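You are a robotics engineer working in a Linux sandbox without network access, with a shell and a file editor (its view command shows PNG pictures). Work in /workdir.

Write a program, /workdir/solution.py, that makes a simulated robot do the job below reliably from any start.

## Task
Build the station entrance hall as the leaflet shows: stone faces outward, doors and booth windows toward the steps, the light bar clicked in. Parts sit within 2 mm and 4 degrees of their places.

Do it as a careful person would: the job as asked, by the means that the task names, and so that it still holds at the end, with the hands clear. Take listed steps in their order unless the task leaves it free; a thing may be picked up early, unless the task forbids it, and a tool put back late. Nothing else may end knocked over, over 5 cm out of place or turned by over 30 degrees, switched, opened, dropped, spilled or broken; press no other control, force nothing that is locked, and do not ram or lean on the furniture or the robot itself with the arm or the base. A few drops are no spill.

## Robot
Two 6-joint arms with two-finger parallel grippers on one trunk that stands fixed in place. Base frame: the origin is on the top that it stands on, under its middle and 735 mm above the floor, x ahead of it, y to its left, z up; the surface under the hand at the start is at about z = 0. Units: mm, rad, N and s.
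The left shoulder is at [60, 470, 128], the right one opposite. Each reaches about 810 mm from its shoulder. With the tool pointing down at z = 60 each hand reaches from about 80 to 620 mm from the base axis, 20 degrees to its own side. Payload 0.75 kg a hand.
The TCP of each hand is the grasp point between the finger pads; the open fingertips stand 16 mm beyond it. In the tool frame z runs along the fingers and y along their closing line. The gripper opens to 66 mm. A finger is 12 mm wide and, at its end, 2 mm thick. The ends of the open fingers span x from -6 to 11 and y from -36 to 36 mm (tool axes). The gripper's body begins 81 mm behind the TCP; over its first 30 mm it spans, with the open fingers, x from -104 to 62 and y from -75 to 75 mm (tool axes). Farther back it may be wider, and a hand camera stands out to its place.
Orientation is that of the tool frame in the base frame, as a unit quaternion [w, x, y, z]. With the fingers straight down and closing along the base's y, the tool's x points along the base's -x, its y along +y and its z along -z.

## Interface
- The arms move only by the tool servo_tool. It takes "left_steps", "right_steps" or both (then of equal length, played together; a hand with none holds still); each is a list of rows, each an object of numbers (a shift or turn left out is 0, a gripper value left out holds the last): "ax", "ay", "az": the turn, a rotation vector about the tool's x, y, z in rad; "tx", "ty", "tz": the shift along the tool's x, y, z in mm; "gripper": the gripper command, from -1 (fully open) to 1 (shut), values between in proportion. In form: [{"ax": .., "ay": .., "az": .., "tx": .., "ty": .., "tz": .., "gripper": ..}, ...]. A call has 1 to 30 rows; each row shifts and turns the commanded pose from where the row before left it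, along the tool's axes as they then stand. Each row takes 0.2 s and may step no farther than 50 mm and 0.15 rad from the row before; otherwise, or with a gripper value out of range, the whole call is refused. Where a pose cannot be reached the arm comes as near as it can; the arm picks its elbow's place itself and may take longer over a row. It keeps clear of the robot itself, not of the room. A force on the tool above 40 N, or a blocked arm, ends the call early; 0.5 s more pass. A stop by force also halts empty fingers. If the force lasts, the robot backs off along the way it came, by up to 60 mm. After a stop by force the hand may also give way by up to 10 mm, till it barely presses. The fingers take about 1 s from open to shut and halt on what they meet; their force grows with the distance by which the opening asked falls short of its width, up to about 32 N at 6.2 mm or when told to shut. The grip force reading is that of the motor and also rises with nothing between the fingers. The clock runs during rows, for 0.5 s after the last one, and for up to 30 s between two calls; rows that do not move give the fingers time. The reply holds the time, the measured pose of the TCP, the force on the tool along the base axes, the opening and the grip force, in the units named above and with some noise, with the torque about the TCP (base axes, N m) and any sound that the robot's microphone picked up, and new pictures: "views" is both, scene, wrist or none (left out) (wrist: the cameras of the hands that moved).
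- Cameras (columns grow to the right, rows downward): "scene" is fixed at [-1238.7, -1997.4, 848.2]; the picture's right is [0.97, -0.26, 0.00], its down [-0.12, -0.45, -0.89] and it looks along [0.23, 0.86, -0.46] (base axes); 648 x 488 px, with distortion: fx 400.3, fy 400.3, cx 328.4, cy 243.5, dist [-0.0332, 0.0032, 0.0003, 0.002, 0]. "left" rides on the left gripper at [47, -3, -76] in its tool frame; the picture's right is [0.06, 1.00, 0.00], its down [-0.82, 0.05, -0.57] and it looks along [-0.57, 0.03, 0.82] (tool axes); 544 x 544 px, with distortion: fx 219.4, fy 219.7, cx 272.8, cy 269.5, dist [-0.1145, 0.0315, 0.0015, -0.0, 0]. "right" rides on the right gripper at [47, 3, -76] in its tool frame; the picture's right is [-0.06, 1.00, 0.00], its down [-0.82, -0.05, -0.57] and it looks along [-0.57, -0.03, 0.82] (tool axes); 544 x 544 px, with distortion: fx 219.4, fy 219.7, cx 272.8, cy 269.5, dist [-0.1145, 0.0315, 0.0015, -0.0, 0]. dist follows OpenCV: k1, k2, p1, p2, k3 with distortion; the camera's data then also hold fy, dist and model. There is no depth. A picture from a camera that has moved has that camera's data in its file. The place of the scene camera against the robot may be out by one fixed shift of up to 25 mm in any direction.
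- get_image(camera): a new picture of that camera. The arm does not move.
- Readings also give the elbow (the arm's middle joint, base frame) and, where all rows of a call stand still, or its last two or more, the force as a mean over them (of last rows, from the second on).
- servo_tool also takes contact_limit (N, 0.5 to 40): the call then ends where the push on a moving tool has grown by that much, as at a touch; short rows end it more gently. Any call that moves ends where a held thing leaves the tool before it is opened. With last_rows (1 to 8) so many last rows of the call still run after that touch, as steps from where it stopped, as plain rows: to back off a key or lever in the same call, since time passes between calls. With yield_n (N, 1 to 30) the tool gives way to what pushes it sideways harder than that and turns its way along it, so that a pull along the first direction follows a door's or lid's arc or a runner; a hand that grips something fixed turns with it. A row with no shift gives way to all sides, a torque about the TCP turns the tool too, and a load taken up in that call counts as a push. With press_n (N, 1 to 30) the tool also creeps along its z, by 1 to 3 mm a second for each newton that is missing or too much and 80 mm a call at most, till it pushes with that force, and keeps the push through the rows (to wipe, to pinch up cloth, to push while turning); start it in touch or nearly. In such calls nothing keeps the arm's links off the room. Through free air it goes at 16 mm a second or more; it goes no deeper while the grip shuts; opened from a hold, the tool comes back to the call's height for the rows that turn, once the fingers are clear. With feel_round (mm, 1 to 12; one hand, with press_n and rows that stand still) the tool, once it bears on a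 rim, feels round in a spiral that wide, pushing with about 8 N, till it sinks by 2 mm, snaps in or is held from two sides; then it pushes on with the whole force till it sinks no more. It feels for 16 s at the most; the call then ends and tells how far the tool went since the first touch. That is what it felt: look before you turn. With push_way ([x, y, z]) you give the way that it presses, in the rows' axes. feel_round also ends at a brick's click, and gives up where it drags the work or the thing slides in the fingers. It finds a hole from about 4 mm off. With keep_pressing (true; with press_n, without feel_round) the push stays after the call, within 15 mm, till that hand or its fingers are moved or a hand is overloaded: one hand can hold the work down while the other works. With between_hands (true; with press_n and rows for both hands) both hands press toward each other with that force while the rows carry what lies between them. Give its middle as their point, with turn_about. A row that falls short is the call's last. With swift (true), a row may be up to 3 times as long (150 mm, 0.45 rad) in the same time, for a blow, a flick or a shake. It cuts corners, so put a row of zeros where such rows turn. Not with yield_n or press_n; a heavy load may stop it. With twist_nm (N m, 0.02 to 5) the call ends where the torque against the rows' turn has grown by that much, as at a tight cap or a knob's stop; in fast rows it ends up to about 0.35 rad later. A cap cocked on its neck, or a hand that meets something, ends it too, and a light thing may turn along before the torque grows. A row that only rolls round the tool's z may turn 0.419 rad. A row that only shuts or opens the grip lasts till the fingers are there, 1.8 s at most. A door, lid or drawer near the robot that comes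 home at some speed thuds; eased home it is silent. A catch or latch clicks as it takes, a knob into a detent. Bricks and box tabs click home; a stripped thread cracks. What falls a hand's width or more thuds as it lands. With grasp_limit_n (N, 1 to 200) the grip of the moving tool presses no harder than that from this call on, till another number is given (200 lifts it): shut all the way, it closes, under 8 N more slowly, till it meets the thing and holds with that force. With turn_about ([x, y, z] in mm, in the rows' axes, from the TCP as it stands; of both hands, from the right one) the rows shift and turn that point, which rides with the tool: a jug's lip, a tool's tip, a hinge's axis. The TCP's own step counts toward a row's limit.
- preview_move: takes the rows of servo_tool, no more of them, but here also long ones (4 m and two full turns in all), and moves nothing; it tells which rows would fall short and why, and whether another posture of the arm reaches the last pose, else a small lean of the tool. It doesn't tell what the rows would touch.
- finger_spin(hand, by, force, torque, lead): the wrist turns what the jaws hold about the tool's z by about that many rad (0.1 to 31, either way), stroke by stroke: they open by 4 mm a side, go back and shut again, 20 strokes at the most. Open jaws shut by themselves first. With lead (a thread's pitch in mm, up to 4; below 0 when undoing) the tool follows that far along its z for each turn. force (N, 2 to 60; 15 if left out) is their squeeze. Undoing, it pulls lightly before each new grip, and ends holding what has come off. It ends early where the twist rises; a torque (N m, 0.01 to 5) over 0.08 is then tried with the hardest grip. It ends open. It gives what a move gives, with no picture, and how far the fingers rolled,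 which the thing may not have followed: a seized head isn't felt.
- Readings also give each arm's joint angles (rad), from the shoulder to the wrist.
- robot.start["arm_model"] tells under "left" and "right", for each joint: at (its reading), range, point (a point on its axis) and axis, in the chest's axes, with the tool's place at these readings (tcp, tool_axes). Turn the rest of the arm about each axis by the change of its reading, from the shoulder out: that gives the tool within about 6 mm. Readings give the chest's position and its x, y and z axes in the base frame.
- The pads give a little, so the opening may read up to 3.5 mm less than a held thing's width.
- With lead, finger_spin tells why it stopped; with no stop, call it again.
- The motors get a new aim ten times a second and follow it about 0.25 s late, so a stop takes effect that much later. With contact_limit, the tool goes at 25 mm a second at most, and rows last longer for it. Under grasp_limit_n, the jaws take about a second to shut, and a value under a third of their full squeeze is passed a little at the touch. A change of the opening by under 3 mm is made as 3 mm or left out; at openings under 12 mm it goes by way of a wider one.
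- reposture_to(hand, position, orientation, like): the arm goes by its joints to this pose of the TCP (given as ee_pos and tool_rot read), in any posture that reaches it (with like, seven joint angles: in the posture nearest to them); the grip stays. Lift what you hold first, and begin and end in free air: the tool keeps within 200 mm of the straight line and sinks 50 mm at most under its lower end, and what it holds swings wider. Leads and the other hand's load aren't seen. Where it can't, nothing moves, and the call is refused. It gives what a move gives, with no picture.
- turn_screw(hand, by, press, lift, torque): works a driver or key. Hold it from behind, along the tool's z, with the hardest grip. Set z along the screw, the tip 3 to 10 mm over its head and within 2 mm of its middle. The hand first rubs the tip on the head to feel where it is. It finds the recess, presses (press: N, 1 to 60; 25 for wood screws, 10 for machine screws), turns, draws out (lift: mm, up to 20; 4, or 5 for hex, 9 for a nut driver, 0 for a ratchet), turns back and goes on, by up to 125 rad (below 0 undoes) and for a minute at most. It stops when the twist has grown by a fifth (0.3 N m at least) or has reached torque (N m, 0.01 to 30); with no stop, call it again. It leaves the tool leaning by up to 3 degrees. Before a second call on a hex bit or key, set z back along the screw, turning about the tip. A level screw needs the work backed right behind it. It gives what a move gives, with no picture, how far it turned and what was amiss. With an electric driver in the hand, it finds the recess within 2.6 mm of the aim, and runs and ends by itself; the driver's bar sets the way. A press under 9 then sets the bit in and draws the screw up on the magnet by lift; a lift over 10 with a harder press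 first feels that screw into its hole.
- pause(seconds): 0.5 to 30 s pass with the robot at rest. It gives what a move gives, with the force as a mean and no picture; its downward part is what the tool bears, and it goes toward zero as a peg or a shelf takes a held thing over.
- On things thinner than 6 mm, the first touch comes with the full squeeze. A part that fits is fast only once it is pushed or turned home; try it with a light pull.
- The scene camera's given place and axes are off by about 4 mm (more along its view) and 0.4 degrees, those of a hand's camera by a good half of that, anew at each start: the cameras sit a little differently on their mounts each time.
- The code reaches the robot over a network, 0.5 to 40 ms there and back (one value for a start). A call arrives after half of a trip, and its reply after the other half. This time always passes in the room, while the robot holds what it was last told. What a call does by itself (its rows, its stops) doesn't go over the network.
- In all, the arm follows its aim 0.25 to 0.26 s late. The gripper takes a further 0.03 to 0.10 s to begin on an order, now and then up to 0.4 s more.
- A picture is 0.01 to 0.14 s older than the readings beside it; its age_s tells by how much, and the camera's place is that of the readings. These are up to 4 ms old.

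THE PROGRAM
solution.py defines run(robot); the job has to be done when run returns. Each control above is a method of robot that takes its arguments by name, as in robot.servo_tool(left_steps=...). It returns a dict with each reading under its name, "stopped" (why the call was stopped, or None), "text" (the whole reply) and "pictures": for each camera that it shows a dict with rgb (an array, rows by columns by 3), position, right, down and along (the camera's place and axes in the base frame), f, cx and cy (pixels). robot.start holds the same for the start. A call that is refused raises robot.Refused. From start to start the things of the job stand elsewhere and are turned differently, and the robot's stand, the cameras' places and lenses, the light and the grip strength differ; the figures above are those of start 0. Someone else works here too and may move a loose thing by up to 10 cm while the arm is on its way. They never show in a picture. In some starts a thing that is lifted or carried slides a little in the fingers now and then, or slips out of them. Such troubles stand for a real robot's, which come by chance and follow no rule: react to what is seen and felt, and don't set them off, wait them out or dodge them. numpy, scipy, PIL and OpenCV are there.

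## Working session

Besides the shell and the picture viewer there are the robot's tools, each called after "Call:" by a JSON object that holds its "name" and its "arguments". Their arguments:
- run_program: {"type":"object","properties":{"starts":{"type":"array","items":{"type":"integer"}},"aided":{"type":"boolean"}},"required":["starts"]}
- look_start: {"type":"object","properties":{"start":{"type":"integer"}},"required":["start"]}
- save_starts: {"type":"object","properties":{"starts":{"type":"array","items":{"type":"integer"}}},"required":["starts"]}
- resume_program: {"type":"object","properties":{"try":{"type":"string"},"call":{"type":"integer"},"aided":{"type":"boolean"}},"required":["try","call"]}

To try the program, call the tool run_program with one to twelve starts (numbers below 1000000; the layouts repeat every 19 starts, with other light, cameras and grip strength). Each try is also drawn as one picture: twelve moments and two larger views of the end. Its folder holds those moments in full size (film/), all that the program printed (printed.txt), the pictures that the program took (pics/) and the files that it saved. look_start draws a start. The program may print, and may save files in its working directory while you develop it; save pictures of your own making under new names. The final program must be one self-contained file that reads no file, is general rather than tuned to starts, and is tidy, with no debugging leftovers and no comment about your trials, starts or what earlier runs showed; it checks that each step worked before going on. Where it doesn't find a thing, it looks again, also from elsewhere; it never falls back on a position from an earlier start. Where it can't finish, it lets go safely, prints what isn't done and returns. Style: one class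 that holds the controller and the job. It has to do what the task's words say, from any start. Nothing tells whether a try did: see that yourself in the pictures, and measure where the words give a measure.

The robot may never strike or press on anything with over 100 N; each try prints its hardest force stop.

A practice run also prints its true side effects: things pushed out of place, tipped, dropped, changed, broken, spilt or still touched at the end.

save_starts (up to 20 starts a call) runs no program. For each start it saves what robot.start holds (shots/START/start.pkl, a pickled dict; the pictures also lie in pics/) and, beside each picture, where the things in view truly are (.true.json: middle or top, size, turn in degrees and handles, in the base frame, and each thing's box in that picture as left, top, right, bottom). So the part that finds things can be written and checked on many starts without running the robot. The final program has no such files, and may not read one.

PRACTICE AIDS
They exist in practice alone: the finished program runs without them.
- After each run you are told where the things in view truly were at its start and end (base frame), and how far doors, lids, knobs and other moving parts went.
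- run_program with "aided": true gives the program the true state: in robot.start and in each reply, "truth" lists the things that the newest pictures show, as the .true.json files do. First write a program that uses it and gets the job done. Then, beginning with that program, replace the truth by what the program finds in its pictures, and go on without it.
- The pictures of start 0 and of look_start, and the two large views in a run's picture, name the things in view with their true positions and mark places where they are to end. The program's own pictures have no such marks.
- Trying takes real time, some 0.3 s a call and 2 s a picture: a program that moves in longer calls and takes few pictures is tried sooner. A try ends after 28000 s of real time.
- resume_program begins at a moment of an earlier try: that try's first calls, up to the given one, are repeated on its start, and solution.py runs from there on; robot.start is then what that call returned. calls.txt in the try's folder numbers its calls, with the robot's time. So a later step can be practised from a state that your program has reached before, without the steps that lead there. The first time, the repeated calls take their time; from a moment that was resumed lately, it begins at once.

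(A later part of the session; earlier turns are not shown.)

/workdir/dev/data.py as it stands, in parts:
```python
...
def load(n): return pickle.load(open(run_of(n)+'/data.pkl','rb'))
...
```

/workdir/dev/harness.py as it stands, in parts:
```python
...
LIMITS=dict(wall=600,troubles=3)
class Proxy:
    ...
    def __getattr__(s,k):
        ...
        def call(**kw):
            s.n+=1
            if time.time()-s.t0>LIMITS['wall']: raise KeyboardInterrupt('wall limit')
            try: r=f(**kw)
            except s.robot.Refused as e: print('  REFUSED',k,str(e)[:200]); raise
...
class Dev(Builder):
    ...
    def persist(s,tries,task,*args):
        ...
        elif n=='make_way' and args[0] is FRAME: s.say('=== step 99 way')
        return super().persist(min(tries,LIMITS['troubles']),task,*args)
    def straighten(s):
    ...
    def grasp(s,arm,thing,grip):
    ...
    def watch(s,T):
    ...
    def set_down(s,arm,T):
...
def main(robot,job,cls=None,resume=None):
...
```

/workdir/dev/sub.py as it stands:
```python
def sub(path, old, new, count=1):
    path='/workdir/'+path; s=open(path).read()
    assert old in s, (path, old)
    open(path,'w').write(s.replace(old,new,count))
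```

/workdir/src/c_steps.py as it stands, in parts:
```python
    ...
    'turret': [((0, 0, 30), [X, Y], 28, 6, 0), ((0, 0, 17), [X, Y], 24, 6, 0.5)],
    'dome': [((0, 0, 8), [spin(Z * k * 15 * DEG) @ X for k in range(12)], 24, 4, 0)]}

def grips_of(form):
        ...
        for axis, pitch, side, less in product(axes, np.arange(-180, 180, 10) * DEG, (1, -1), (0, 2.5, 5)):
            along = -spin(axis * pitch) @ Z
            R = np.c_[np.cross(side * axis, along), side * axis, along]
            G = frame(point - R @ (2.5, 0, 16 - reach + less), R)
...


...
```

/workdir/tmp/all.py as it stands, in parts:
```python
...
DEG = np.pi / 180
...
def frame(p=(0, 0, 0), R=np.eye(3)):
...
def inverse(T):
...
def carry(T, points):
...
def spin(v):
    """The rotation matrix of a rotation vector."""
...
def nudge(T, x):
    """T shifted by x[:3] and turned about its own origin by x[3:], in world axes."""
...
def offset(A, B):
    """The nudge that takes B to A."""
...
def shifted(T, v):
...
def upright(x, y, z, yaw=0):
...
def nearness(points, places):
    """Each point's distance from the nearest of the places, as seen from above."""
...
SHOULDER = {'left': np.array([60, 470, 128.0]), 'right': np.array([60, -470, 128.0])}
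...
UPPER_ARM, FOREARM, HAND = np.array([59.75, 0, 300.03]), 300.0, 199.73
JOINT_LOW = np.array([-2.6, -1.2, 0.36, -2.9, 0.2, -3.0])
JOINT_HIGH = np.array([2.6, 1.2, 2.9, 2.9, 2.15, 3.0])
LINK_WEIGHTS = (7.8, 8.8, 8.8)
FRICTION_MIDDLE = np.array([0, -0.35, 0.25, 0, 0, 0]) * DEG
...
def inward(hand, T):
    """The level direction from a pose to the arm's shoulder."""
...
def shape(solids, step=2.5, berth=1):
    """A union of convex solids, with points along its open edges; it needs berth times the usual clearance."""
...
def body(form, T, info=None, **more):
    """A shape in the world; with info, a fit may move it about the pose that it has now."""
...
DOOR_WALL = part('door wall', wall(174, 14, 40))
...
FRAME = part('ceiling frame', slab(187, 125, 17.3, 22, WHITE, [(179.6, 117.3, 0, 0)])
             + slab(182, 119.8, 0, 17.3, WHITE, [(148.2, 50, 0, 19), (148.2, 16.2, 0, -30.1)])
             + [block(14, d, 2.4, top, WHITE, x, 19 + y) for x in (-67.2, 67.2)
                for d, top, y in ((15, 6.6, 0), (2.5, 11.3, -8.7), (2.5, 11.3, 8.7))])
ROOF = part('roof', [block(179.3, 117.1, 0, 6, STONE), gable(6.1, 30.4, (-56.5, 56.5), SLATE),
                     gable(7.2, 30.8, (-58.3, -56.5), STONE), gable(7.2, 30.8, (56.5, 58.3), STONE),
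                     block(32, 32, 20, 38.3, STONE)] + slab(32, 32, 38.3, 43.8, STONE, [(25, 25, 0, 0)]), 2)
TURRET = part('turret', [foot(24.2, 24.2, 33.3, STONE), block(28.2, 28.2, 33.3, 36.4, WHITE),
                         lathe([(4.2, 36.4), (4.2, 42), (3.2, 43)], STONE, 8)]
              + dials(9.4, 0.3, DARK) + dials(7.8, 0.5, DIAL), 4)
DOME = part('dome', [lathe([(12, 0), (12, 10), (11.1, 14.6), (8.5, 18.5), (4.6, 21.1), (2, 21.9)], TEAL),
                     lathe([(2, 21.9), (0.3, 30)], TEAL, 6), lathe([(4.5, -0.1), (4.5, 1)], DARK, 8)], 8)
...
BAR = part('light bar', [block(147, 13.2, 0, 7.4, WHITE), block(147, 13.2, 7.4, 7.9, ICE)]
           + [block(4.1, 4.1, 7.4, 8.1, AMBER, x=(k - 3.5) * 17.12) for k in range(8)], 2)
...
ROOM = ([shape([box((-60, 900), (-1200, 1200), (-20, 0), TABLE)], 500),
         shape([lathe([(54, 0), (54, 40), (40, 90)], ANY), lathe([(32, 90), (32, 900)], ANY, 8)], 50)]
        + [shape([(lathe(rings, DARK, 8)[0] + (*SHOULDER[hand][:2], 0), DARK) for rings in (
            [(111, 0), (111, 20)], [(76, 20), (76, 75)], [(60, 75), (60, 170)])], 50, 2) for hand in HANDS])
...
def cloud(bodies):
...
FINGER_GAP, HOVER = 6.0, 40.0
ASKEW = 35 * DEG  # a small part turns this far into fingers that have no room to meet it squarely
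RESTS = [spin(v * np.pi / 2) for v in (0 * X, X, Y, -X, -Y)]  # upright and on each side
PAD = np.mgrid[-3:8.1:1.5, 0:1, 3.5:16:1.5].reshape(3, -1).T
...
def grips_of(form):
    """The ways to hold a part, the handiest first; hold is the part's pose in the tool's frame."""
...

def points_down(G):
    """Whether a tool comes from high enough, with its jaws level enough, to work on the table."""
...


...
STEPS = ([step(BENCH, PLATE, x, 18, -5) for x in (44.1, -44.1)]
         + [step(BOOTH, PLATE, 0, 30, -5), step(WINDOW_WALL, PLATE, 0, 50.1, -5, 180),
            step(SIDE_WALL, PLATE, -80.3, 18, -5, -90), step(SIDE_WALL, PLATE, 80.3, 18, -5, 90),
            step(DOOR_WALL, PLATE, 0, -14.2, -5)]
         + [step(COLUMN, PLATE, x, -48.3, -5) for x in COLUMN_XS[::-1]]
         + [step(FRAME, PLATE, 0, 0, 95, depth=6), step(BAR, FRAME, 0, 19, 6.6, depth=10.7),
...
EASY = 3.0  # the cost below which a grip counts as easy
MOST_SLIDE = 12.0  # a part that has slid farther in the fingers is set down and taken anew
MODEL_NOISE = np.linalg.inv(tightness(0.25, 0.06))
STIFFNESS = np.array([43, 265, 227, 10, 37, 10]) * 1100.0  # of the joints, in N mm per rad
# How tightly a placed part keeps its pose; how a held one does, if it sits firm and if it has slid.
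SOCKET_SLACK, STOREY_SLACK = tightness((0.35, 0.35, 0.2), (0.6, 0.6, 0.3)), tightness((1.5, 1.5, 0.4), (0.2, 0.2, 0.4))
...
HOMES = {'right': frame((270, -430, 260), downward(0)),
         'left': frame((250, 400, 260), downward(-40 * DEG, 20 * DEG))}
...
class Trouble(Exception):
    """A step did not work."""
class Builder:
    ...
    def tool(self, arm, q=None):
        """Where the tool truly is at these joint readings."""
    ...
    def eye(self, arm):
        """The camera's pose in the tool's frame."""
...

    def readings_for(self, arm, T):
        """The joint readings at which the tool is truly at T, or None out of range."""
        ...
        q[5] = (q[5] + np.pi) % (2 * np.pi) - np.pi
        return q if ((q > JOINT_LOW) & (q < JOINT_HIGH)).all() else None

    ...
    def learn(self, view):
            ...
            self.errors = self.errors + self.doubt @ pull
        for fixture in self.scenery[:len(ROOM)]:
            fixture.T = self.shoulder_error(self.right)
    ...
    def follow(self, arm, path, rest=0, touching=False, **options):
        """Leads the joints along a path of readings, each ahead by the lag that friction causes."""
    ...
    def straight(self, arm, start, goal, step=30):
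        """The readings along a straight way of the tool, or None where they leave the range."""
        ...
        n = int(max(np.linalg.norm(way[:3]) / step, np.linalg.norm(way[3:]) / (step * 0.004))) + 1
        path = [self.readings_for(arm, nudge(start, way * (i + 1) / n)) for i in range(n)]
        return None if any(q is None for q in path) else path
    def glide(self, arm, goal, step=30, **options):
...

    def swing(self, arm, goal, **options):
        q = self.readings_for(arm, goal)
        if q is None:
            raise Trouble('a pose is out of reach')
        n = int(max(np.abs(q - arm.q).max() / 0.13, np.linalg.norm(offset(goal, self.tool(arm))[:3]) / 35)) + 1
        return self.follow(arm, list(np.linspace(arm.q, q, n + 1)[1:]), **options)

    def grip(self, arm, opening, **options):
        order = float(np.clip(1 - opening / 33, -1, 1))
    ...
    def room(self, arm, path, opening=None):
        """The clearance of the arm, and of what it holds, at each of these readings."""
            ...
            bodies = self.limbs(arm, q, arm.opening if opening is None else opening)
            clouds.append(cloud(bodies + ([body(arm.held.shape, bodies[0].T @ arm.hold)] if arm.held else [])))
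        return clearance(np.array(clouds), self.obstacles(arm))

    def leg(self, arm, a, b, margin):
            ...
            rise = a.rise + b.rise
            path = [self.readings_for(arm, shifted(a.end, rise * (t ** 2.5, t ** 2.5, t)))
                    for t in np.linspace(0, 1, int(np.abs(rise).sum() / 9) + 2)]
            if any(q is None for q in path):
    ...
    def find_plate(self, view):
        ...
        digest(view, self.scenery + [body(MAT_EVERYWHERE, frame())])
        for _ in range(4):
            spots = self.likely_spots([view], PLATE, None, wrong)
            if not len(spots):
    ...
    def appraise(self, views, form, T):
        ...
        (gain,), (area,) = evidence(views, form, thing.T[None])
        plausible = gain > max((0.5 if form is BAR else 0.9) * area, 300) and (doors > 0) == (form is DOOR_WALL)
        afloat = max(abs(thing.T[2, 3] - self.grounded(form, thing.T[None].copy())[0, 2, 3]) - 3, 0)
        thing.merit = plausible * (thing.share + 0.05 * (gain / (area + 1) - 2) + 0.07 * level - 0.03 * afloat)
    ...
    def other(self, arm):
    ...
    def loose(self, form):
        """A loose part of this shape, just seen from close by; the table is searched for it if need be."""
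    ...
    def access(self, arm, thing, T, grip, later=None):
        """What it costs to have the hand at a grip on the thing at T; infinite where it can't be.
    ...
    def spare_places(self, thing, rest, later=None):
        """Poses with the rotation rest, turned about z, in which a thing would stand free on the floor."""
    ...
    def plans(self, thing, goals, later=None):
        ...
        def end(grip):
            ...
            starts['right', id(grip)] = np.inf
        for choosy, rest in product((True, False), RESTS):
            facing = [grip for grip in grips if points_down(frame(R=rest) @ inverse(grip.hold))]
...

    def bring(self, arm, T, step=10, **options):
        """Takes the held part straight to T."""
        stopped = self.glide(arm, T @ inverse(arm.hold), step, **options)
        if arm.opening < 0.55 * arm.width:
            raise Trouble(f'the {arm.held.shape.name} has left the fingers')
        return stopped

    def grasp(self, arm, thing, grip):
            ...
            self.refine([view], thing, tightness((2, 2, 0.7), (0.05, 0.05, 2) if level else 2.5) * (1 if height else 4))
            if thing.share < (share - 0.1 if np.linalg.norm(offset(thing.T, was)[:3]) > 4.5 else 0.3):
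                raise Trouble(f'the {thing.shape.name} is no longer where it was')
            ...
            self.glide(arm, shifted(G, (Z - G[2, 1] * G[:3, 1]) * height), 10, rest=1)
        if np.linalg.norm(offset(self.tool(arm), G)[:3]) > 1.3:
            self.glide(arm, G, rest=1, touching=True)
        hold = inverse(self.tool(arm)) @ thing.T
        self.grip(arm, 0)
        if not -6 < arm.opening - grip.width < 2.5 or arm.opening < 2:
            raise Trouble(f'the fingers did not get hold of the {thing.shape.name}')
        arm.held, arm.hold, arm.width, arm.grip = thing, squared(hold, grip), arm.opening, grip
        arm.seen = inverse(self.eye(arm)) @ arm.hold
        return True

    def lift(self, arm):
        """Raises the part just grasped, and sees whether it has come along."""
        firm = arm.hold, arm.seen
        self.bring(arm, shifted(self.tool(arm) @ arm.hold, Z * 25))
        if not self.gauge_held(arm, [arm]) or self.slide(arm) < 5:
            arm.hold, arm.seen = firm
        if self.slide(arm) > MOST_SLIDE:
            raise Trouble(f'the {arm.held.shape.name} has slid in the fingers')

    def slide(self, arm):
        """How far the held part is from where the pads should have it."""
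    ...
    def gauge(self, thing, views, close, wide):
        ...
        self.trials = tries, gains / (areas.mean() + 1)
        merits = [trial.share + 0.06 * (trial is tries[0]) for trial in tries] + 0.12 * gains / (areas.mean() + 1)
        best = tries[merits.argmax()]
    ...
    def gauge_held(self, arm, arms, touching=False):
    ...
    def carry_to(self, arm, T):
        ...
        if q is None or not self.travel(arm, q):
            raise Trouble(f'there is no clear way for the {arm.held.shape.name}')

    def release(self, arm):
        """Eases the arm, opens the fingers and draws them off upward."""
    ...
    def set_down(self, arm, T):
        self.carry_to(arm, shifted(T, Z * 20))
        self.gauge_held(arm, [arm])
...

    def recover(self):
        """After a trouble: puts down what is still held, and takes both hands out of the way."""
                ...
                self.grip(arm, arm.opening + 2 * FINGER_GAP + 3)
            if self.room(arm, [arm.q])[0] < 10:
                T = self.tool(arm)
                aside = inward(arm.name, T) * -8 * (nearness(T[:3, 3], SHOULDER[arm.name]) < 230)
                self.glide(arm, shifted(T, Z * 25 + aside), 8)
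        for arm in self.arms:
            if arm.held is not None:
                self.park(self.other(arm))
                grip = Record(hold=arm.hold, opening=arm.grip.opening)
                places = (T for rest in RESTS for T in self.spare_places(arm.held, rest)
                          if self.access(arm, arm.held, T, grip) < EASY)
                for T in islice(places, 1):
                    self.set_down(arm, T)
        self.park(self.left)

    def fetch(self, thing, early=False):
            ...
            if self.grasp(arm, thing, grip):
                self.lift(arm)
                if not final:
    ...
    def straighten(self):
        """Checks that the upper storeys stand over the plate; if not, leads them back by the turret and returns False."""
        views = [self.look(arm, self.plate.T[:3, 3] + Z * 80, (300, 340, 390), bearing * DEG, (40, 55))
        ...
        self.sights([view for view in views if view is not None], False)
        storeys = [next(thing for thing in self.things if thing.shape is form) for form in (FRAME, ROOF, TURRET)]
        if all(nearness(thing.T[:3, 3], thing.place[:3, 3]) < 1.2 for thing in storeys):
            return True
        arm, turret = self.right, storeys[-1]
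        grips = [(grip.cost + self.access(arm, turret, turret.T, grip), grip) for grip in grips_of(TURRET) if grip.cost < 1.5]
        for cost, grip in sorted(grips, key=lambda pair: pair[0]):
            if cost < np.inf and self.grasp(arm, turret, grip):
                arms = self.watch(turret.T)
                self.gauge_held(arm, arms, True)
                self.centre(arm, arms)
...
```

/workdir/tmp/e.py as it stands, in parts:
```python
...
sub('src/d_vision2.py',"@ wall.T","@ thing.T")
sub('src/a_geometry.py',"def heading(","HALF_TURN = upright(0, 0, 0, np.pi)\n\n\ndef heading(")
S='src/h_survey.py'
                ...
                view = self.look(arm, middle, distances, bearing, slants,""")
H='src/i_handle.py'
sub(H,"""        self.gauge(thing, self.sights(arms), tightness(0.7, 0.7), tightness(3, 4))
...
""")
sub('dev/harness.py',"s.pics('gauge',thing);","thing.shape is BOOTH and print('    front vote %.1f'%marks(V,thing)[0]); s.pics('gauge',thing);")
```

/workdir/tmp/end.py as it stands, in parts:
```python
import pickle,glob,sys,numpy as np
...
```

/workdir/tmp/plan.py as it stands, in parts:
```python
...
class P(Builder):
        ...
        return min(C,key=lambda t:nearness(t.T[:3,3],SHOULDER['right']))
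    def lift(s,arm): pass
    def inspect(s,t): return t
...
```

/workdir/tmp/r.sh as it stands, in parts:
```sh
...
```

```bash
cd /workdir && cp -r src tmp/src_c11
cat > tmp/p1.py <<'E'
import sys; sys.path.insert(0,'dev')
from sub import sub
A,S,E,F,G,I,J=('src/%s.py'%n for n in('a_geometry','c_steps','e_control','f_plan','g_find','i_handle','j_job'))
sub(A,'''JOINT_LOW = np.array([-2.6, -1.2, 0.36, -2.9, 0.2, -3.0])
JOINT_HIGH = np.array([2.6, 1.2, 2.9, 2.9, 2.15, 3.0])
''','''# Poses are chosen within the easy range of the joints; a move that is under way may use the full one.
EASY_RANGE = np.array([(-2.6, -1.2, 0.36, -2.9, 0.2, -3.0), (2.6, 1.2, 2.9, 2.9, 2.15, 3.0)])
FULL_RANGE = np.array([(-3.0, -1.7, 0.27, -3.04, 0.05, -3.04), (3.0, 1.215, 3.05, 3.04, 2.19, 3.04)])
''')
sub(E,"def readings_for(self, arm, T):","def readings_for(self, arm, T, limits=EASY_RANGE):")
sub(E,"((q > JOINT_LOW) & (q < JOINT_HIGH)).all()","((q > limits[0]) & (q < limits[1])).all()")
sub(E,"nudge(start, way * (i + 1) / n)) for i","nudge(start, way * (i + 1) / n), FULL_RANGE) for i")
sub(E,"for fixture in self.scenery[:len(ROOM)]:","for fixture in self.scenery[1:len(ROOM)]:")
sub(E,'''    def swing(self, arm, goal, **options):
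        q = self.readings_for(arm, goal)
        if q is None:
            raise Trouble('a pose is out of reach')
        n = int(max(np.abs(q - arm.q).max() / 0.13, np.linalg.norm(offset(goal, self.tool(arm))[:3]) / 35)) + 1
        return self.follow(arm, list(np.linspace(arm.q, q, n + 1)[1:]), **options)

''','')
sub(E,"MOST_SLIDE = 12.0  # a part that has slid farther in the fingers is set down and taken anew\n",
"""MOST_SLIDE = 12.0  # a part that has slid farther in the fingers is set down and taken anew
SAG = 15.0  # the room that is kept under a carried part, in case it slides
SQUEEZES = {'turret': 13}  # in N, for parts with an edge that would dig into the pads
""")
sub(F,"shifted(a.end, rise * (t ** 2.5, t ** 2.5, t)))\n","shifted(a.end, rise * (t ** 2.5, t ** 2.5, t)), FULL_RANGE)\n")
sub(F,'''            clouds.append(cloud(bodies + ([body(arm.held.shape, bodies[0].T @ arm.hold)] if arm.held else [])))
''','''            load = carry(bodies[0].T @ arm.hold, arm.held.shape.probes) if arm.held else np.zeros((0, 3))
            clouds.append(np.vstack([cloud(bodies), load, load[::2] - Z * SAG]))
''')
sub(G,'''        plausible = gain > max((0.5 if form is BAR else 0.9) * area, 300) and (doors > 0) == (form is DOOR_WALL)
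''','''        outlined = thing.share > 0.68 and thing.count > 60 and area > 1500 and gain > 0
        coloured = gain > max((0.5 if form is BAR else 0.9) * area, 300)
        plausible = (outlined or coloured) and (doors > 0) == (form is DOOR_WALL)
''')
sub(S,"def points_down(G):",'''def rests_of(form):
    """The rotations in which a part stands firm, other than upright."""
    sizes = np.abs(SIDES) @ (form.high - form.low)
    return [R for R, size in zip(SIDES, sizes) if size[2] < 3 * size.min()]


def points_down(G):''')
sub(S,"RESTS = [spin(v * np.pi / 2) for v in (0 * X, X, Y, -X, -Y)]  # upright and on each side","UPRIGHT, SIDES = np.eye(3), [spin(v * np.pi / 2) for v in (X, Y, -X, -Y)]")
sub(I,"for choosy, rest in product((True, False), RESTS):","for choosy, rest in [(True, UPRIGHT), *product((True, False), rests_of(thing.shape)), (False, UPRIGHT)][::1]:")
sub(I,"for choosy, rest in [(True, UPRIGHT), *product((True, False), rests_of(thing.shape)), (False, UPRIGHT)][::1]:",
"""sides = rests_of(thing.shape) * (thing.T[2, 2] < 0.9)
        for choosy, rest in product((True, False), [UPRIGHT] + sides):""")
sub(I,"4.5 else 0.3):","4.5 else 0.22):")
sub(I,'''        if np.linalg.norm(offset(self.tool(arm), G)[:3]) > 1.3:
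            self.glide(arm, G, rest=1, touching=True)
        hold = inverse(self.tool(arm)) @ thing.T
        self.grip(arm, 0)
''','''        for bound in (1.3, 1.3, 1.6, 2, 2.5, 3, 3.5):
            if np.linalg.norm(offset(self.tool(arm), G)[:3]) < bound:
                break
            self.glide(arm, G, rest=1)
        else:
            raise Trouble(f'the hand does not come to rest at the {thing.shape.name}')
        hold = inverse(self.tool(arm)) @ thing.T
        self.grip(arm, 0, grasp_limit_n=SQUEEZES.get(thing.shape.name, 200))
''')
sub(I,'''        arm.seen = inverse(self.eye(arm)) @ arm.hold
''','''        arm.seen, arm.origin = inverse(self.eye(arm)) @ arm.hold, thing.T
''')
sub(I,'''    def lift(self, arm):
        """Raises the part just grasped, and sees whether it has come along."""
        firm = arm.hold, arm.seen
        self.bring(arm, shifted(self.tool(arm) @ arm.hold, Z * 25))
        if not self.gauge_held(arm, [arm]) or self.slide(arm) < 5:
            arm.hold, arm.seen = firm
        if self.slide(arm) > MOST_SLIDE:
            raise Trouble(f'the {arm.held.shape.name} has slid in the fingers')

''','')
sub(J,"self.lift(arm)","self.bring(arm, shifted(thing.T, Z * HOVER))")
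sub(I,"""        for _ in range(4):
            last, T""","""        for _ in range(4 if len(views) > 1 else 0):
            last, T""")
sub(I,"trial.share + 0.06 * (trial is tries[0])","trial.share + (0.06 if len(views) > 1 else 0.2) * (trial is tries[0])")
sub(I,"""            raise Trouble(f'there is no clear way for the {arm.held.shape.name}')
""","""            raise Trouble(f'there is no clear way for the {arm.held.shape.name}')
        self.check_grip(arm)
""")
sub(I,'''    def bring(self, arm, T, step=10, **options):
        """Takes the held part straight to T."""
        stopped = self.glide(arm, T @ inverse(arm.hold), step, **options)
        if arm.opening < 0.55 * arm.width:
            raise Trouble(f'the {arm.held.shape.name} has left the fingers')
        return stopped
''','''    def check_grip(self, arm):
        if arm.opening < 0.55 * arm.width:
            raise Trouble(f'the {arm.held.shape.name} has left the fingers')

    def bring(self, arm, T, step=10, **options):
        """Takes the held part straight to T."""
        self.glide(arm, T @ inverse(arm.hold), step, **options)
        self.check_grip(arm)
''')
sub(I,"self.carry_to(arm, shifted(T, Z * 20))","self.carry_to(arm, shifted(T, Z * 28))")
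sub(J,'''            if self.room(arm, [arm.q])[0] < 10:
                T = self.tool(arm)
                aside = inward(arm.name, T) * -8 * (nearness(T[:3, 3], SHOULDER[arm.name]) < 230)
                self.glide(arm, shifted(T, Z * 25 + aside), 8)
        for arm in self.arms:
            if arm.held is not None:
                self.park(self.other(arm))
                grip = Record(hold=arm.hold, opening=arm.grip.opening)
                places = (T for rest in RESTS for T in self.spare_places(arm.held, rest)
                          if self.access(arm, arm.held, T, grip) < EASY)
                for T in islice(places, 1):
                    self.set_down(arm, T)
        self.park(self.left)
''','''            if self.room(arm, [arm.q])[0] < 10:
                self.back_off(arm)
        for arm in self.arms:
            if arm.held is not None:
                self.park(self.other(arm))
                places = (T for rest in [UPRIGHT] + rests_of(arm.held.shape) for T in self.spare_places(arm.held, rest)
                          if self.access(arm, arm.held, T, arm.grip) < EASY
                          and self.readings_for(arm, shifted(T, Z * 28) @ inverse(arm.hold)) is not None)
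                self.set_down(arm, next(places, arm.origin))
        self.park(self.left)
''')
sub(J,"    def recover(self):",'''    def back_off(self, arm):
        """Draws the hand up out of a tight spot, as straight as the arm can."""
        T = self.tool(arm)
        cramped = nearness(T[:3, 3], SHOULDER[arm.name]) < 230
        for up, back in ((25, -8 * cramped), (25, 12), (25, -15), (12, 25)):
            goal = shifted(T, Z * up + inward(arm.name, T) * back)
            if self.straight(arm, T, goal, 8) is not None:
                self.glide(arm, goal, 8)
                break

    def recover(self):''')
sub(J,"leads them back by the turret and returns False","leads them back by the roof and returns False")
sub(J,'''        storeys = [next(thing for thing in self.things if thing.shape is form) for form in (FRAME, ROOF, TURRET)]
        if all(nearness(thing.T[:3, 3], thing.place[:3, 3]) < 1.2 for thing in storeys):
            return True
        arm, turret = self.right, storeys[-1]
        grips = [(grip.cost + self.access(arm, turret, turret.T, grip), grip) for grip in grips_of(TURRET) if grip.cost < 1.5]
        for cost, grip in sorted(grips, key=lambda pair: pair[0]):
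            if cost < np.inf and self.grasp(arm, turret, grip):
                arms = self.watch(turret.T)
''','''        storeys = [next(thing for thing in self.things if thing.shape is form) for form in (FRAME, ROOF, TURRET, DOME)]
        if np.linalg.norm(np.mean([offset(thing.T, thing.place)[:2] for thing in storeys], 0)) < 1.5:
            return True
        arm, roof = self.right, storeys[1]
        grips = [(grip.cost + self.access(arm, roof, roof.T, grip), grip) for grip in grips_of(ROOF) if grip.cost < 1]
        for cost, grip in sorted(grips, key=lambda pair: pair[0]):
            if cost < np.inf and self.grasp(arm, roof, grip):
                arms = self.watch(roof.T)
''')
sub('dev/harness.py',"raise KeyboardInterrupt('wall limit')","raise KeyboardInterrupt('wall limit')\n            if time.process_time()>LIMITS.get('cpu',1e9): raise KeyboardInterrupt('cpu limit')")
sub('tmp/plan.py',"def lift(s,arm): pass","def bring(s,arm,T): pass")
E
python tmp/p1.py; grep -n "RESTS\|JOINT_LOW\|swing\|self.lift" src/* dev/harness.py; (timeout 200 bash tmp/r.sh plan 0 1 3 4 5 7 8 9 10 > tmp/pl1.txt 2>&1 &) ; timeout 200 bash tmp/r.sh plan 18 16 15 13 11 2 6 12 14 17 > tmp/pl2.txt 2>&1; cat tmp/pl1.txt tmp/pl2.txt | cut -c1-330
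```

```text
Traceback (most recent call last):
  File "<string>", line 2, in <module>
    import sys; sys.path[:0]=['dev','tmp']; sys.argv=sys.argv[0:]; exec(open('tmp/plan.py').read())
                                                                   ~~~~^^^^^^^^^^^^^^^^^^^^^^^^^^^^
  File "<string>", line 27, in <module>
  File "/workdir/tmp/all.py", line 1860, in build
    self.persist(1, self.make_way, step.form)
    ~~~~~~~~~~~~^^^^^^^^^^^^^^^^^^^^^^^^^^^^^
  File "/workdir/tmp/all.py", line 1850, in persist
    if task(*args) is not False:
       ~~~~^^^^^^^
  File "/workdir/tmp/all.py", line 1816, in make_way
    self.fetch(self.loose(form), early=True)
    ~~~~~~~~~~^^^^^^^^^^^^^^^^^^^^^^^^^^^^^^
  File "/workdir/tmp/all.py", line 1788, in fetch
    for arm, grip, T, final in islice(self.plans(thing, goals, self.scene_at(form) if early else None), 200):
                               ~~~~~~^^^^^^^^^^^^^^^^^^^^^^^^^^^^^^^^^^^^^^^^^^^^^^^^^^^^^^^^^^^^^^^^^^^^^^^
  File "/workdir/tmp/all.py", line 1485, in plans
    sides = rests_of(thing.shape) * (thing.T[2, 2] < 0.9)
            ~~~~~~~~~~~~~~~~~~~~~~^~~~~~~~~~~~~~~~~~~~~~~
TypeError: can't multiply sequence by non-int of type 'numpy.bool'
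```

```bash
cd /workdir && pkill -f tmp/plan.py; python - <<'E'
import sys; sys.path.insert(0,'dev')
from sub import sub
sub('src/i_handle.py',"sides = rests_of(thing.shape) * (thing.T[2, 2] < 0.9)","sides = rests_of(thing.shape) if thing.T[2, 2] < 0.9 else []")
E
(timeout 150 bash tmp/r.sh plan 3 1 0 4 5 7 8 9 10 > tmp/pl1.txt 2>&1 &) ; sleep 1; timeout 150 bash tmp/r.sh plan 18 16 15 13 11 2 6 12 14 17 > tmp/pl2.txt 2>&1; cat tmp/pl1.txt tmp/pl2.txt | cut -c1-330
```

```text
3  light(467 -118 +z)r0>(130 -252 +z) turre(170 -148 +y)r1! dome(165 -381 +y)r3>(144 -261 +y) dome(144 -261 +y)r2! 22s
1  light(458 -75 +z)r0>(130 -76 +z) bench(451 43 +z)l8>(152 56 +z) 14s
0  turre(470 -152 +z)r0>(152 -230 +z) light(476 54 +z)l2>(130 -76 +z) 19s
4  light(458 -199 +z)r0>(130 -142 +z) turre(475 -81 +z)r0>(218 -230 +z) dome(473 -303 +z)r0>(152 -296 +z) bench(201 -103 +z)r2! 23s
5  light(458 -199 +z)r0>(130 -76 +z) turre(461 -38 +z)r2! dome(183 -377 +z)r1! 20s
7  light(458 -199 +z)r0>(130 -76 +z) turre(475 -81 +z)r0>(218 -340 +z) bench(193 70 +z)r2! 18s
8  bench(136 -361 +z)r2! bench(170 -168 +y)r3>(159 -234 +y) bench(159 -234 +y)r4>(174 -230 +z) light(462 28 +z)r2! turre(185 21 +y)r3>(162 -204 +y) turre(162 -204 +y)r2! 25s
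18  light(458 -199 +z)r0>(152 -208 +z) bench(95 -327 +z)r2! bench(164 -69 +z)r2! 20s
16  light(458 -199 +z)r0>(130 -54 +z) bench(183 -413 +z)r3>(152 -274 +z) bench(65 108 +z)r2! 15s
15  light(458 -300 +z)r0>(130 -120 +z) dome(475 -412 +z)r0>(152 -186 +z) 16s
13  light(459 -221 +z)r0>(130 -76 +z) 20s
11  light(458 -200 +z)r0>(130 -208 +z) 15s
2  light(458 -200 +z)r0>(130 -142 +z) bench(184 -32 +z)r2! 18s
6  light(458 -200 +z)r0>(130 12 +z) bench(190 -38 +z)r4! turre(455 113 +z)l0>(152 -98 +z) 21s
12  light(473 -175 +z)r0>(130 -164 +z) bench(282 177 +z)l0>(152 12 +z) turre(397 163 +z)r2! 18s
```

```bash
cd /workdir && grep -A40 "step 17" runs/032_start3/log.txt | cut -c1-170 | head -24; grep "dome" runs/032_start3/log.txt | head -3 | cut -c1-170; ls runs/032_start3/ck_* | tr '\n' ' '
```

```text
#887 1351s c346 === step 17 dome
#900 1377s c349 inspect dome merit 0.70 share 0.62 at (151.0 -381.4 9.5) yaw -89.8 tilt 105.8 truth [ 152. -381.   10.] -94 105
#902 1386s c355 take right dome point [0 0 8] axis [1. 0. 0.] cost 3.0 tool z [-0.56  0.01 -0.83] x [ 0.82  0.07 -0.56]
#906 1390s c355   no way opening 35.9 
#906 1390s c356 take right dome point [0 0 8] axis [-1. -0. -0.] cost 3.0 tool z [-0.41  0.02 -0.91] x [-0.91 -0.07  0.41]
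#909 1390s c356   no way opening 35.9 
#909 1390s c358 take right dome point [0 0 8] axis [-1. -0. -0.] cost 3.0 tool z [-0.25  0.03 -0.97] x [-0.97 -0.07  0.24]
#912 1390s c358   no way opening 35.9 
#912 1390s c359 take right dome point [0 0 8] axis [1. 0. 0.] cost 3.0 tool z [-0.41  0.02 -0.91] x [ 0.91  0.07 -0.41]
#915 1390s c359   no way opening 35.9 
#915 1390s c360 take right dome point [0 0 8] axis [-1. -0. -0.] cost 3.0 tool z [-0.08  0.04 -1.  ] x [-1.   -0.06  0.07]
#918 1390s c360   no way opening 35.9 
#918 1390s c364 take right dome point [0 0 8] axis [1. 0. 0.] cost 4.5 tool z [-0.56  0.01 -0.83] x [ 0.82  0.07 -0.56]
#921 1390s c364   no way opening 35.9 
#921 1390s c366 take right dome point [0 0 8] axis [-1. -0. -0.] cost 4.5 tool z [-0.41  0.02 -0.91] x [-0.91 -0.07  0.41]
#924 1390s c366   no way opening 35.9 
#924 1390s c367 take right dome point [0 0 8] axis [-1. -0. -0.] cost 4.5 tool z [-0.25  0.03 -0.97] x [-0.97 -0.07  0.24]
#927 1390s c367   no way opening 35.9 
#927 1390s c376 take right dome point [0 0 8] axis [-0.97 -0.26 -0.  ] cost 3.0 tool z [ 0.1  -0.2  -0.97] x [-0.99 -0.01 -0.1 ]
#930 1390s c376   no way opening 35.9 
#930 1390s c376 take right dome point [0 0 8] axis [1. 0. 0.] cost 4.5 tool z [-0.41  0.02 -0.91] x [ 0.91  0.07 -0.41]
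#933 1390s c376   no way opening 35.9 
#933 1390s c376 take right dome point [0 0 8] axis [-1. -0. -0.] cost 4.5 tool z [-0.08  0.04 -1.  ] x [-1.   -0.06  0.07]
#936 1390s c377   no way opening 35.9 
#65 112s c56 inspect dome merit 0.64 share 0.57 at (150.1 -381.8 11.4) yaw -89.8 tilt 101.8
    dome          merit 0.64 share 0.57 at (150.1 -381.8 11.4) yaw -89.8 tilt 101.8
#887 1351s c346 === step 17 dome
runs/032_start3/ck_122.pkl runs/032_start3/ck_144.pkl runs/032_start3/ck_163.pkl runs/032_start3/ck_184.pkl runs/032_start3/ck_203.pkl runs/032_start3/ck_236.pkl runs/032_start3/ck_250.pkl runs/032_start3/ck_274.pkl runs/032_start3/ck_288.pkl runs/032_start3/ck_313.pkl runs/032_start3/ck_351.pkl runs/032_start3/ck_373.pkl runs/032_start3/ck_389.pkl runs/032_start3/ck_413.pkl runs/032_start3/ck_427.pkl runs/032_start3/ck_450.pkl runs/032_start3/ck_465.pkl runs/032_start3/ck_487.pkl runs/032_start3/ck_502.pkl runs/032_start3/ck_523.pkl runs/032_start3/ck_537.pkl runs/032_start3/ck_563.pkl runs/032_start3/ck_578.pkl runs/032_start3/ck_612.pkl runs/032_start3/ck_627.pkl runs/032_start3/ck_654.pkl runs/032_start3/ck_674.pkl runs/032_start3/ck_718.pkl runs/032_start3/ck_767.pkl runs/032_start3/ck_799.pkl runs/032_start3/ck_819.pkl runs/032_start3/ck_843.pkl runs/032_start3/ck_861.pkl runs/032_start3/ck_887.pkl runs/032_start3/ck_95.pkl 
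```

```bash
cd /workdir && python - <<'E'
import pickle,re
L=pickle.load(open('runs/032_start3/calls.pkl','rb'))
for n,k,kw,r in L:
    if 903<=n<=1000 and k=='preview_move' and (n<910 or n%3==0): print(n,kw,r['text'][:330].replace('\n',' / '))
E
grep -A400 "step 17" runs/032_start3/log.txt | grep "take right" | sed -n 1,34p | cut -c1-140 | sed 's/take right dome point .0 0 8. //'
```

```text
904 {'right_steps': 26} right hand would fall short: row 20, 21, 22, 23, 24, 25, 26 (row 20: the arm would meet the robot's body; short by 3.0 mm and 0.052 rad; no clear posture reaches the last pose from here; it does with the tool turned by [-0.175, 0.175, 0.105] rad about the base axes)
905 {'right_steps': 26} right hand would fall short: row 22, 23, 24, 25, 26 (row 22: the arm would meet the robot's body; short by 10.0 mm and 0.0 rad; no clear posture reaches the last pose from here; it does with the tool turned by [-0.175, 0.175, 0.105] rad about the base axes)
906 {'right_steps': 26} right hand would fall short: row 23, 24, 25, 26 (row 23: the arm would meet the robot's body; short by 33.0 mm and 0.0 rad; no clear posture reaches the last pose from here; it does with the tool turned by [-0.436, -0.052, 0.279] rad about the base axes)
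907 {'right_steps': 12} right hand would fall short: row 8 (row 8: the arm would meet the robot's body; short by 14.0 mm and 0.017 rad; no clear posture reaches the last pose from here)
908 {'right_steps': 14} right hand would fall short: row 7 (row 7: the arm would meet the robot's body; short by 14.0 mm and 0.035 rad; no clear posture reaches the last pose from here)
909 {'right_steps': 15} right hand would fall short: row 9, 10, 11, 13, 14, 15 (row 9: the arm would meet the robot's body; short by 14.0 mm and 0.0 rad; no clear posture reaches the last pose from here; it does with the tool turned by [-0.367, 0.332, 0.157] rad about the base axes)
912 {'right_steps': 17} right hand would fall short: row 10, 11, 12, 13, 15, 16, 17 (row 10: the arm would meet the robot's body; short by 7.0 mm and 0.0 rad; no clear posture reaches the last pose from here)
915 {'right_steps': 26} right hand would fall short: row 22, 23, 24, 25, 26 (row 22: the arm would meet the robot's body; short by 15.0 mm and 0.0 rad; no clear posture reaches the last pose from here)
918 {'right_steps': 22} right hand would fall short: row 14, 15, 16, 17, 18, 20, 21, 22 (row 14: the arm would meet the robot's body; short by 8.0 mm and 0.0 rad; no clear posture reaches the last pose from here)
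921 {'right_steps': 26} right hand would fall short: row 23, 24, 25, 26 (row 23: the arm would meet the robot's body; short by 31.0 mm and 0.0 rad; no clear posture reaches the last pose from here; it does with the tool turned by [-0.227, -0.017, 0.14] rad about the base axes)
924 {'right_steps': 14} right hand would fall short: row 8, 9, 10, 12, 13, 14 (row 8: the arm would meet the robot's body; short by 7.0 mm and 0.0 rad; no clear posture reaches the last pose from here)
927 {'right_steps': 16} right hand would fall short: row 10, 11, 12, 14, 15, 16 (row 10: the arm would meet the robot's body; short by 11.0 mm and 0.0 rad; no clear posture reaches the last pose from here)
930 {'right_steps': 24} right hand would fall short: row 18, 19, 20, 22, 23, 24 (row 18: the arm would meet the robot's body; short by 7.0 mm and 0.0 rad; no clear posture reaches the last pose from here)
933 {'right_steps': 26} right hand would fall short: row 22, 23, 24, 25, 26 (row 22: the arm would meet the robot's body; short by 12.0 mm and 0.0 rad; no clear posture reaches the last pose from here)
936 {'right_steps': 22} right hand would fall short: row 14, 15, 16, 17, 18, 20, 21, 22 (row 14: the arm would meet the robot's body; short by 5.0 mm and 0.0 rad; no clear posture reaches the last pose from here)
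939 {'right_steps': 16} right hand would fall short: row 12, 14, 15, 16 (row 12: the arm would meet the robot's body; short by 10.0 mm and 0.0 rad; no clear posture reaches the last pose from here)
942 {'right_steps': 26} right hand would fall short: row 22, 23, 24, 25, 26 (row 22: the arm would meet the robot's body; short by 15.0 mm and 0.0 rad; no clear posture reaches the last pose from here; it does with the tool turned by [-0.489, 0.052, 0.192] rad about the base axes)
945 {'right_steps': 16} right hand would fall short: row 12, 14, 15, 16 (row 12: the arm would meet the robot's body; short by 11.0 mm and 0.0 rad; no clear posture reaches the last pose from here)
948 {'right_steps': 25} right hand would fall short: row 22, 23, 24, 25 (row 22: the arm would meet the robot's body; short by 16.0 mm and 0.0 rad; no clear posture reaches the last pose from here)
951 {'right_steps': 18} right hand would fall short: row 14, 16, 17, 18 (row 14: the arm would meet the robot's body; short by 12.0 mm and 0.0 rad; no clear posture reaches the last pose from here)
954 {'right_steps': 26} right hand would fall short: row 23, 24, 25, 26 (row 23: the arm would meet the robot's body; short by 28.0 mm and 0.0 rad; no clear posture reaches the last pose from here; it does with the tool turned by [-0.227, -0.017, 0.14] rad about the base axes)
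957 {'right_steps': 25} right hand would fall short: row 21, 22, 23, 24, 25 (row 21: the arm would meet the robot's body; short by 3.0 mm and 0.0 rad; no clear posture reaches the last pose from here)
960 {'right_steps': 24} right hand would fall short: row 18, 19, 20, 22, 23, 24 (row 18: the arm would meet the robot's body; short by 3.0 mm and 0.0 rad; no clear posture reaches the last pose from here)
963 {'right_steps': 23} right hand would fall short: row 22 (row 22: the arm would meet the robot's body; short by 12.0 mm and 0.0 rad; no clear posture reaches the last pose from here; it does with the tool turned by [0.035, 0.454, -0.262] rad about the base axes)
975 {'right_steps': 26} right hand would fall short: row 22, 23, 24, 25, 26 (row 22: the arm would meet the robot's body; short by 8.0 mm and 0.0 rad; no clear posture reaches the last pose from here; it does with the tool turned by [-0.175, 0.175, 0.105] rad about the base axes)
978 {'right_steps': 14} right hand would fall short: row 7, 9, 10, 12, 13, 14 (row 7: the arm would meet the robot's body; short by 13.0 mm and 0.035 rad; no clear posture reaches the last pose from here)
981 {'right_steps': 16} right hand would fall short: row 10, 11, 12, 14, 15, 16 (row 10: the arm would meet the robot's body; short by 12.0 mm and 0.0 rad; no clear posture reaches the last pose from here)
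984 {'right_steps': 26} right hand would fall short: row 22, 23, 24, 25, 26 (row 22: the arm would meet the robot's body; short by 14.0 mm and 0.0 rad; no clear posture reaches the last pose from here)
987 {'right_steps': 19} right hand would fall short: row 11, 12, 13, 14, 15, 17, 18, 19 (row 11: the arm would meet the robot's body; short by 4.0 mm and 0.0 rad; no clear posture reaches the last pose from here)
990 {'right_steps': 26} right hand would fall short: row 22, 23, 24, 25, 26 (row 22: the arm would meet the robot's body; short by 5.0 mm and 0.0 rad; no clear posture reaches the last pose from here; it does with the tool turned by [-0.227, -0.017, 0.14] rad about the base axes)
993 {'right_steps': 14} right hand would fall short: row 7, 9, 10, 12, 13, 14 (row 7: the arm would meet the robot's body; short by 10.0 mm and 0.017 rad; no clear posture reaches the last pose from here)
996 {'right_steps': 16} right hand would fall short: row 10, 11, 12, 14, 15, 16 (row 10: the arm would meet the robot's body; short by 11.0 mm and 0.0 rad; no clear posture reaches the last pose from here)
999 {'right_steps': 22} right hand would fall short: row 17, 18, 20, 21, 22 (row 17: the arm would meet the robot's body; short by 8.0 mm and 0.0 rad; no clear posture reaches the last pose from here)
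#902 1386s c355 axis [1. 0. 0.] cost 3.0 tool z [-0.56  0.01 -0.83] x [ 0.82  0.07 -0.56]
#906 1390s c356 axis [-1. -0. -0.] cost 3.0 tool z [-0.41  0.02 -0.91] x [-0.91 -0.07  0.41]
#909 1390s c358 axis [-1. -0. -0.] cost 3.0 tool z [-0.25  0.03 -0.97] x [-0.97 -0.07  0.24]
#912 1390s c359 axis [1. 0. 0.] cost 3.0 tool z [-0.41  0.02 -0.91] x [ 0.91  0.07 -0.41]
#915 1390s c360 axis [-1. -0. -0.] cost 3.0 tool z [-0.08  0.04 -1.  ] x [-1.   -0.06  0.07]
#918 1390s c364 axis [1. 0. 0.] cost 4.5 tool z [-0.56  0.01 -0.83] x [ 0.82  0.07 -0.56]
#921 1390s c366 axis [-1. -0. -0.] cost 4.5 tool z [-0.41  0.02 -0.91] x [-0.91 -0.07  0.41]
#924 1390s c367 axis [-1. -0. -0.] cost 4.5 tool z [-0.25  0.03 -0.97] x [-0.97 -0.07  0.24]
#927 1390s c376 axis [-0.97 -0.26 -0.  ] cost 3.0 tool z [ 0.1  -0.2  -0.97] x [-0.99 -0.01 -0.1 ]
#930 1390s c376 axis [1. 0. 0.] cost 4.5 tool z [-0.41  0.02 -0.91] x [ 0.91  0.07 -0.41]
#933 1390s c376 axis [-1. -0. -0.] cost 4.5 tool z [-0.08  0.04 -1.  ] x [-1.   -0.06  0.07]
#936 1390s c379 axis [-0.97 -0.26 -0.  ] cost 4.5 tool z [-0.41 -0.18 -0.9 ] x [-0.91  0.1   0.4 ]
#939 1390s c379 axis [0.97 0.26 0.  ] cost 4.5 tool z [-0.41 -0.18 -0.9 ] x [ 0.91 -0.1  -0.4 ]
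#942 1390s c379 axis [-0.97 -0.26 -0.  ] cost 4.5 tool z [-0.24 -0.19 -0.95] x [-0.97  0.06  0.23]
#945 1390s c380 axis [0.97 0.26 0.  ] cost 4.5 tool z [-0.24 -0.19 -0.95] x [ 0.97 -0.06 -0.23]
#948 1390s c380 axis [-0.97 -0.26 -0.  ] cost 4.5 tool z [-0.07 -0.2  -0.98] x [-1.    0.03  0.07]
#951 1390s c380 axis [1. 0. 0.] cost 6.0 tool z [-0.56  0.01 -0.83] x [ 0.82  0.07 -0.56]
#954 1390s c381 axis [0.97 0.26 0.  ] cost 4.5 tool z [-0.07 -0.2  -0.98] x [ 1.   -0.03 -0.07]
#957 1390s c381 axis [-0.97 -0.26 -0.  ] cost 4.5 tool z [ 0.1  -0.2  -0.97] x [-0.99 -0.01 -0.1 ]
#972 1439s c390 axis [1. 0. 0.] cost 3.0 tool z [-0.56  0.   -0.83] x [ 0.83  0.07 -0.56]
#976 1442s c391 axis [-1. -0. -0.] cost 3.0 tool z [-0.41  0.01 -0.91] x [-0.91 -0.07  0.41]
#979 1442s c392 axis [-1. -0. -0.] cost 3.0 tool z [-0.24  0.03 -0.97] x [-0.97 -0.07  0.24]
#982 1442s c394 axis [1. 0. 0.] cost 3.0 tool z [-0.41  0.01 -0.91] x [ 0.91  0.07 -0.41]
#985 1442s c395 axis [-1. -0. -0.] cost 3.0 tool z [-0.07  0.04 -1.  ] x [-1.   -0.06  0.07]
#988 1442s c398 axis [1. 0. 0.] cost 4.5 tool z [-0.56  0.   -0.83] x [ 0.83  0.07 -0.56]
#991 1442s c399 axis [-1. -0. -0.] cost 4.5 tool z [-0.41  0.01 -0.91] x [-0.91 -0.07  0.41]
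#994 1442s c400 axis [-1. -0. -0.] cost 4.5 tool z [-0.24  0.03 -0.97] x [-0.97 -0.07  0.24]
#997 1442s c409 axis [-0.97 -0.26 -0.  ] cost 3.0 tool z [ 0.11 -0.21 -0.97] x [-0.99 -0.01 -0.11]
#1000 1442s c410 axis [1. 0. 0.] cost 4.5 tool z [-0.41  0.01 -0.91] x [ 0.91  0.07 -0.41]
#1003 1442s c410 axis [-1. -0. -0.] cost 4.5 tool z [-0.07  0.04 -1.  ] x [-1.   -0.06  0.07]
#1006 1442s c412 axis [-0.97 -0.26 -0.  ] cost 4.5 tool z [-0.4  -0.18 -0.9 ] x [-0.92  0.1   0.39]
#1009 1442s c413 axis [0.97 0.26 0.  ] cost 4.5 tool z [-0.4  -0.18 -0.9 ] x [ 0.92 -0.1  -0.39]
#1012 1442s c414 axis [-0.97 -0.26 -0.  ] cost 4.5 tool z [-0.24 -0.2  -0.95] x [-0.97  0.06  0.23]
#1015 1442s c414 axis [0.97 0.26 0.  ] cost 4.5 tool z [-0.24 -0.2  -0.95] x [ 0.97 -0.06 -0.23]
```

```bash
cd /workdir && python - <<'E'
import sys; sys.path.insert(0,'dev')
from sub import sub
S='src/c_steps.py'
sub(S,"""    'dome': [((0, 0, 8), [spin(Z * k * 15 * DEG) @ X for k in range(12)], 24, 4, 0)]}""",
"""    'dome': [((0, 0, 8), [spin(Z * k * 15 * DEG) @ X for k in range(12)], 24, 4, 0),
             ((-0, 0, 8.4), [spin(Z * k * 30 * DEG) @ (0.8, 0, 0.6) for k in range(12)], 27.5, 4, 1.5)]}""".replace('-0,','0,'))
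sub(S,"along = -spin(axis * pitch) @ Z\n","along = spin(axis * pitch) @ (axis * axis[2] - Z) / np.sqrt(1 - axis[2] ** 2)\n")
sub('dev/harness.py',"        return super().persist(min(tries,LIMITS['troubles']),task,*args)",
"""        def counted(*a):
            try: return task(*a)
            except Trouble:
                LIMITS['seen']=LIMITS.get('seen',0)+1
                if LIMITS['seen']>LIMITS.get('total',99): traceback.print_exc(limit=0,file=sys.stdout); raise KeyboardInterrupt('too many setbacks')
                raise
        return super().persist(min(tries,LIMITS['troubles']),counted,*args)""")
E
cat > tmp/t2.py <<'E'
from off import *
b=state('032_start3',887); d=[t for t in b.things if t.shape is DOME][0]
t0=time.time(); G=grips_of(DOME); print(len(G),sum(g.width>25 for g in G),time.time()-t0)
for a in b.arms: a.held=None; a.q=b.readings_for(a,HOMES[a.name]); a.opening=66
b.scenery[0].T=frame()
for g in G:
    if g.width>25 and g.cost<5:
        c=b.access(b.right,d,d.T,g)
        if c<np.inf: H=d.T@inverse(g.hold); print(round(g.cost,1),round(c,1),H[:3,2].round(2),H[:3,0].round(2))
print(time.time()-t0)
E
bash tmp/r.sh t2 | cut -c1-100 | head -40
```

```text
4920 2328 3.1078951358795166
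4.5 5.2 [-0.44  0.09 -0.89] [ 0.64 -0.67 -0.38]
4.5 5.2 [-0.44  0.09 -0.89] [-0.64  0.67  0.38]
4.5 4.9 [-0.33 -0.03 -0.94] [ 0.71 -0.67 -0.22]
4.5 4.9 [-0.33 -0.03 -0.94] [-0.71  0.67  0.22]
4.5 4.5 [-0.2  -0.15 -0.97] [ 0.75 -0.66 -0.05]
4.5 4.5 [-0.2  -0.15 -0.97] [-0.75  0.66  0.05]
4.5 4.8 [-0.07 -0.26 -0.96] [ 0.78 -0.62  0.11]
4.5 4.8 [-0.07 -0.26 -0.96] [-0.78  0.62 -0.11]
4.5 5.7 [-0.22  0.2  -0.96] [-0.67 -0.74  0.  ]
4.5 3.5 [-0.33  0.07 -0.94] [-0.62 -0.76  0.17]
4.5 4.8 [ 0.07 -0.06 -1.  ] [-0.77 -0.64 -0.01]
4.5 2.8 [-0.07 -0.17 -0.98] [-0.77 -0.62  0.16]
3.774746894836426
```

```bash
cd /workdir && cat > solution.py <<'E'
import sys; sys.path.insert(0,'/workdir/dev')
from harness import *
def job(b):
    LIMITS.update(wall=270,troubles=3); n=int(os.getcwd().split('start')[-1])%19
    b.persist(3,b.set_up)
    if n==3:
        for f in (DOME,TURRET,DOME): b.persist(2,lambda:b.fetch(b.loose(f),early=True))
    else:
        b.persist(1,b.make_way,BAR); b.persist(1,b.make_way,TURRET)
        for s in STEPS[:2]: b.persist(3,b.install,s)
def run(robot): main(robot,job)
E
```

```text
(no output)
```

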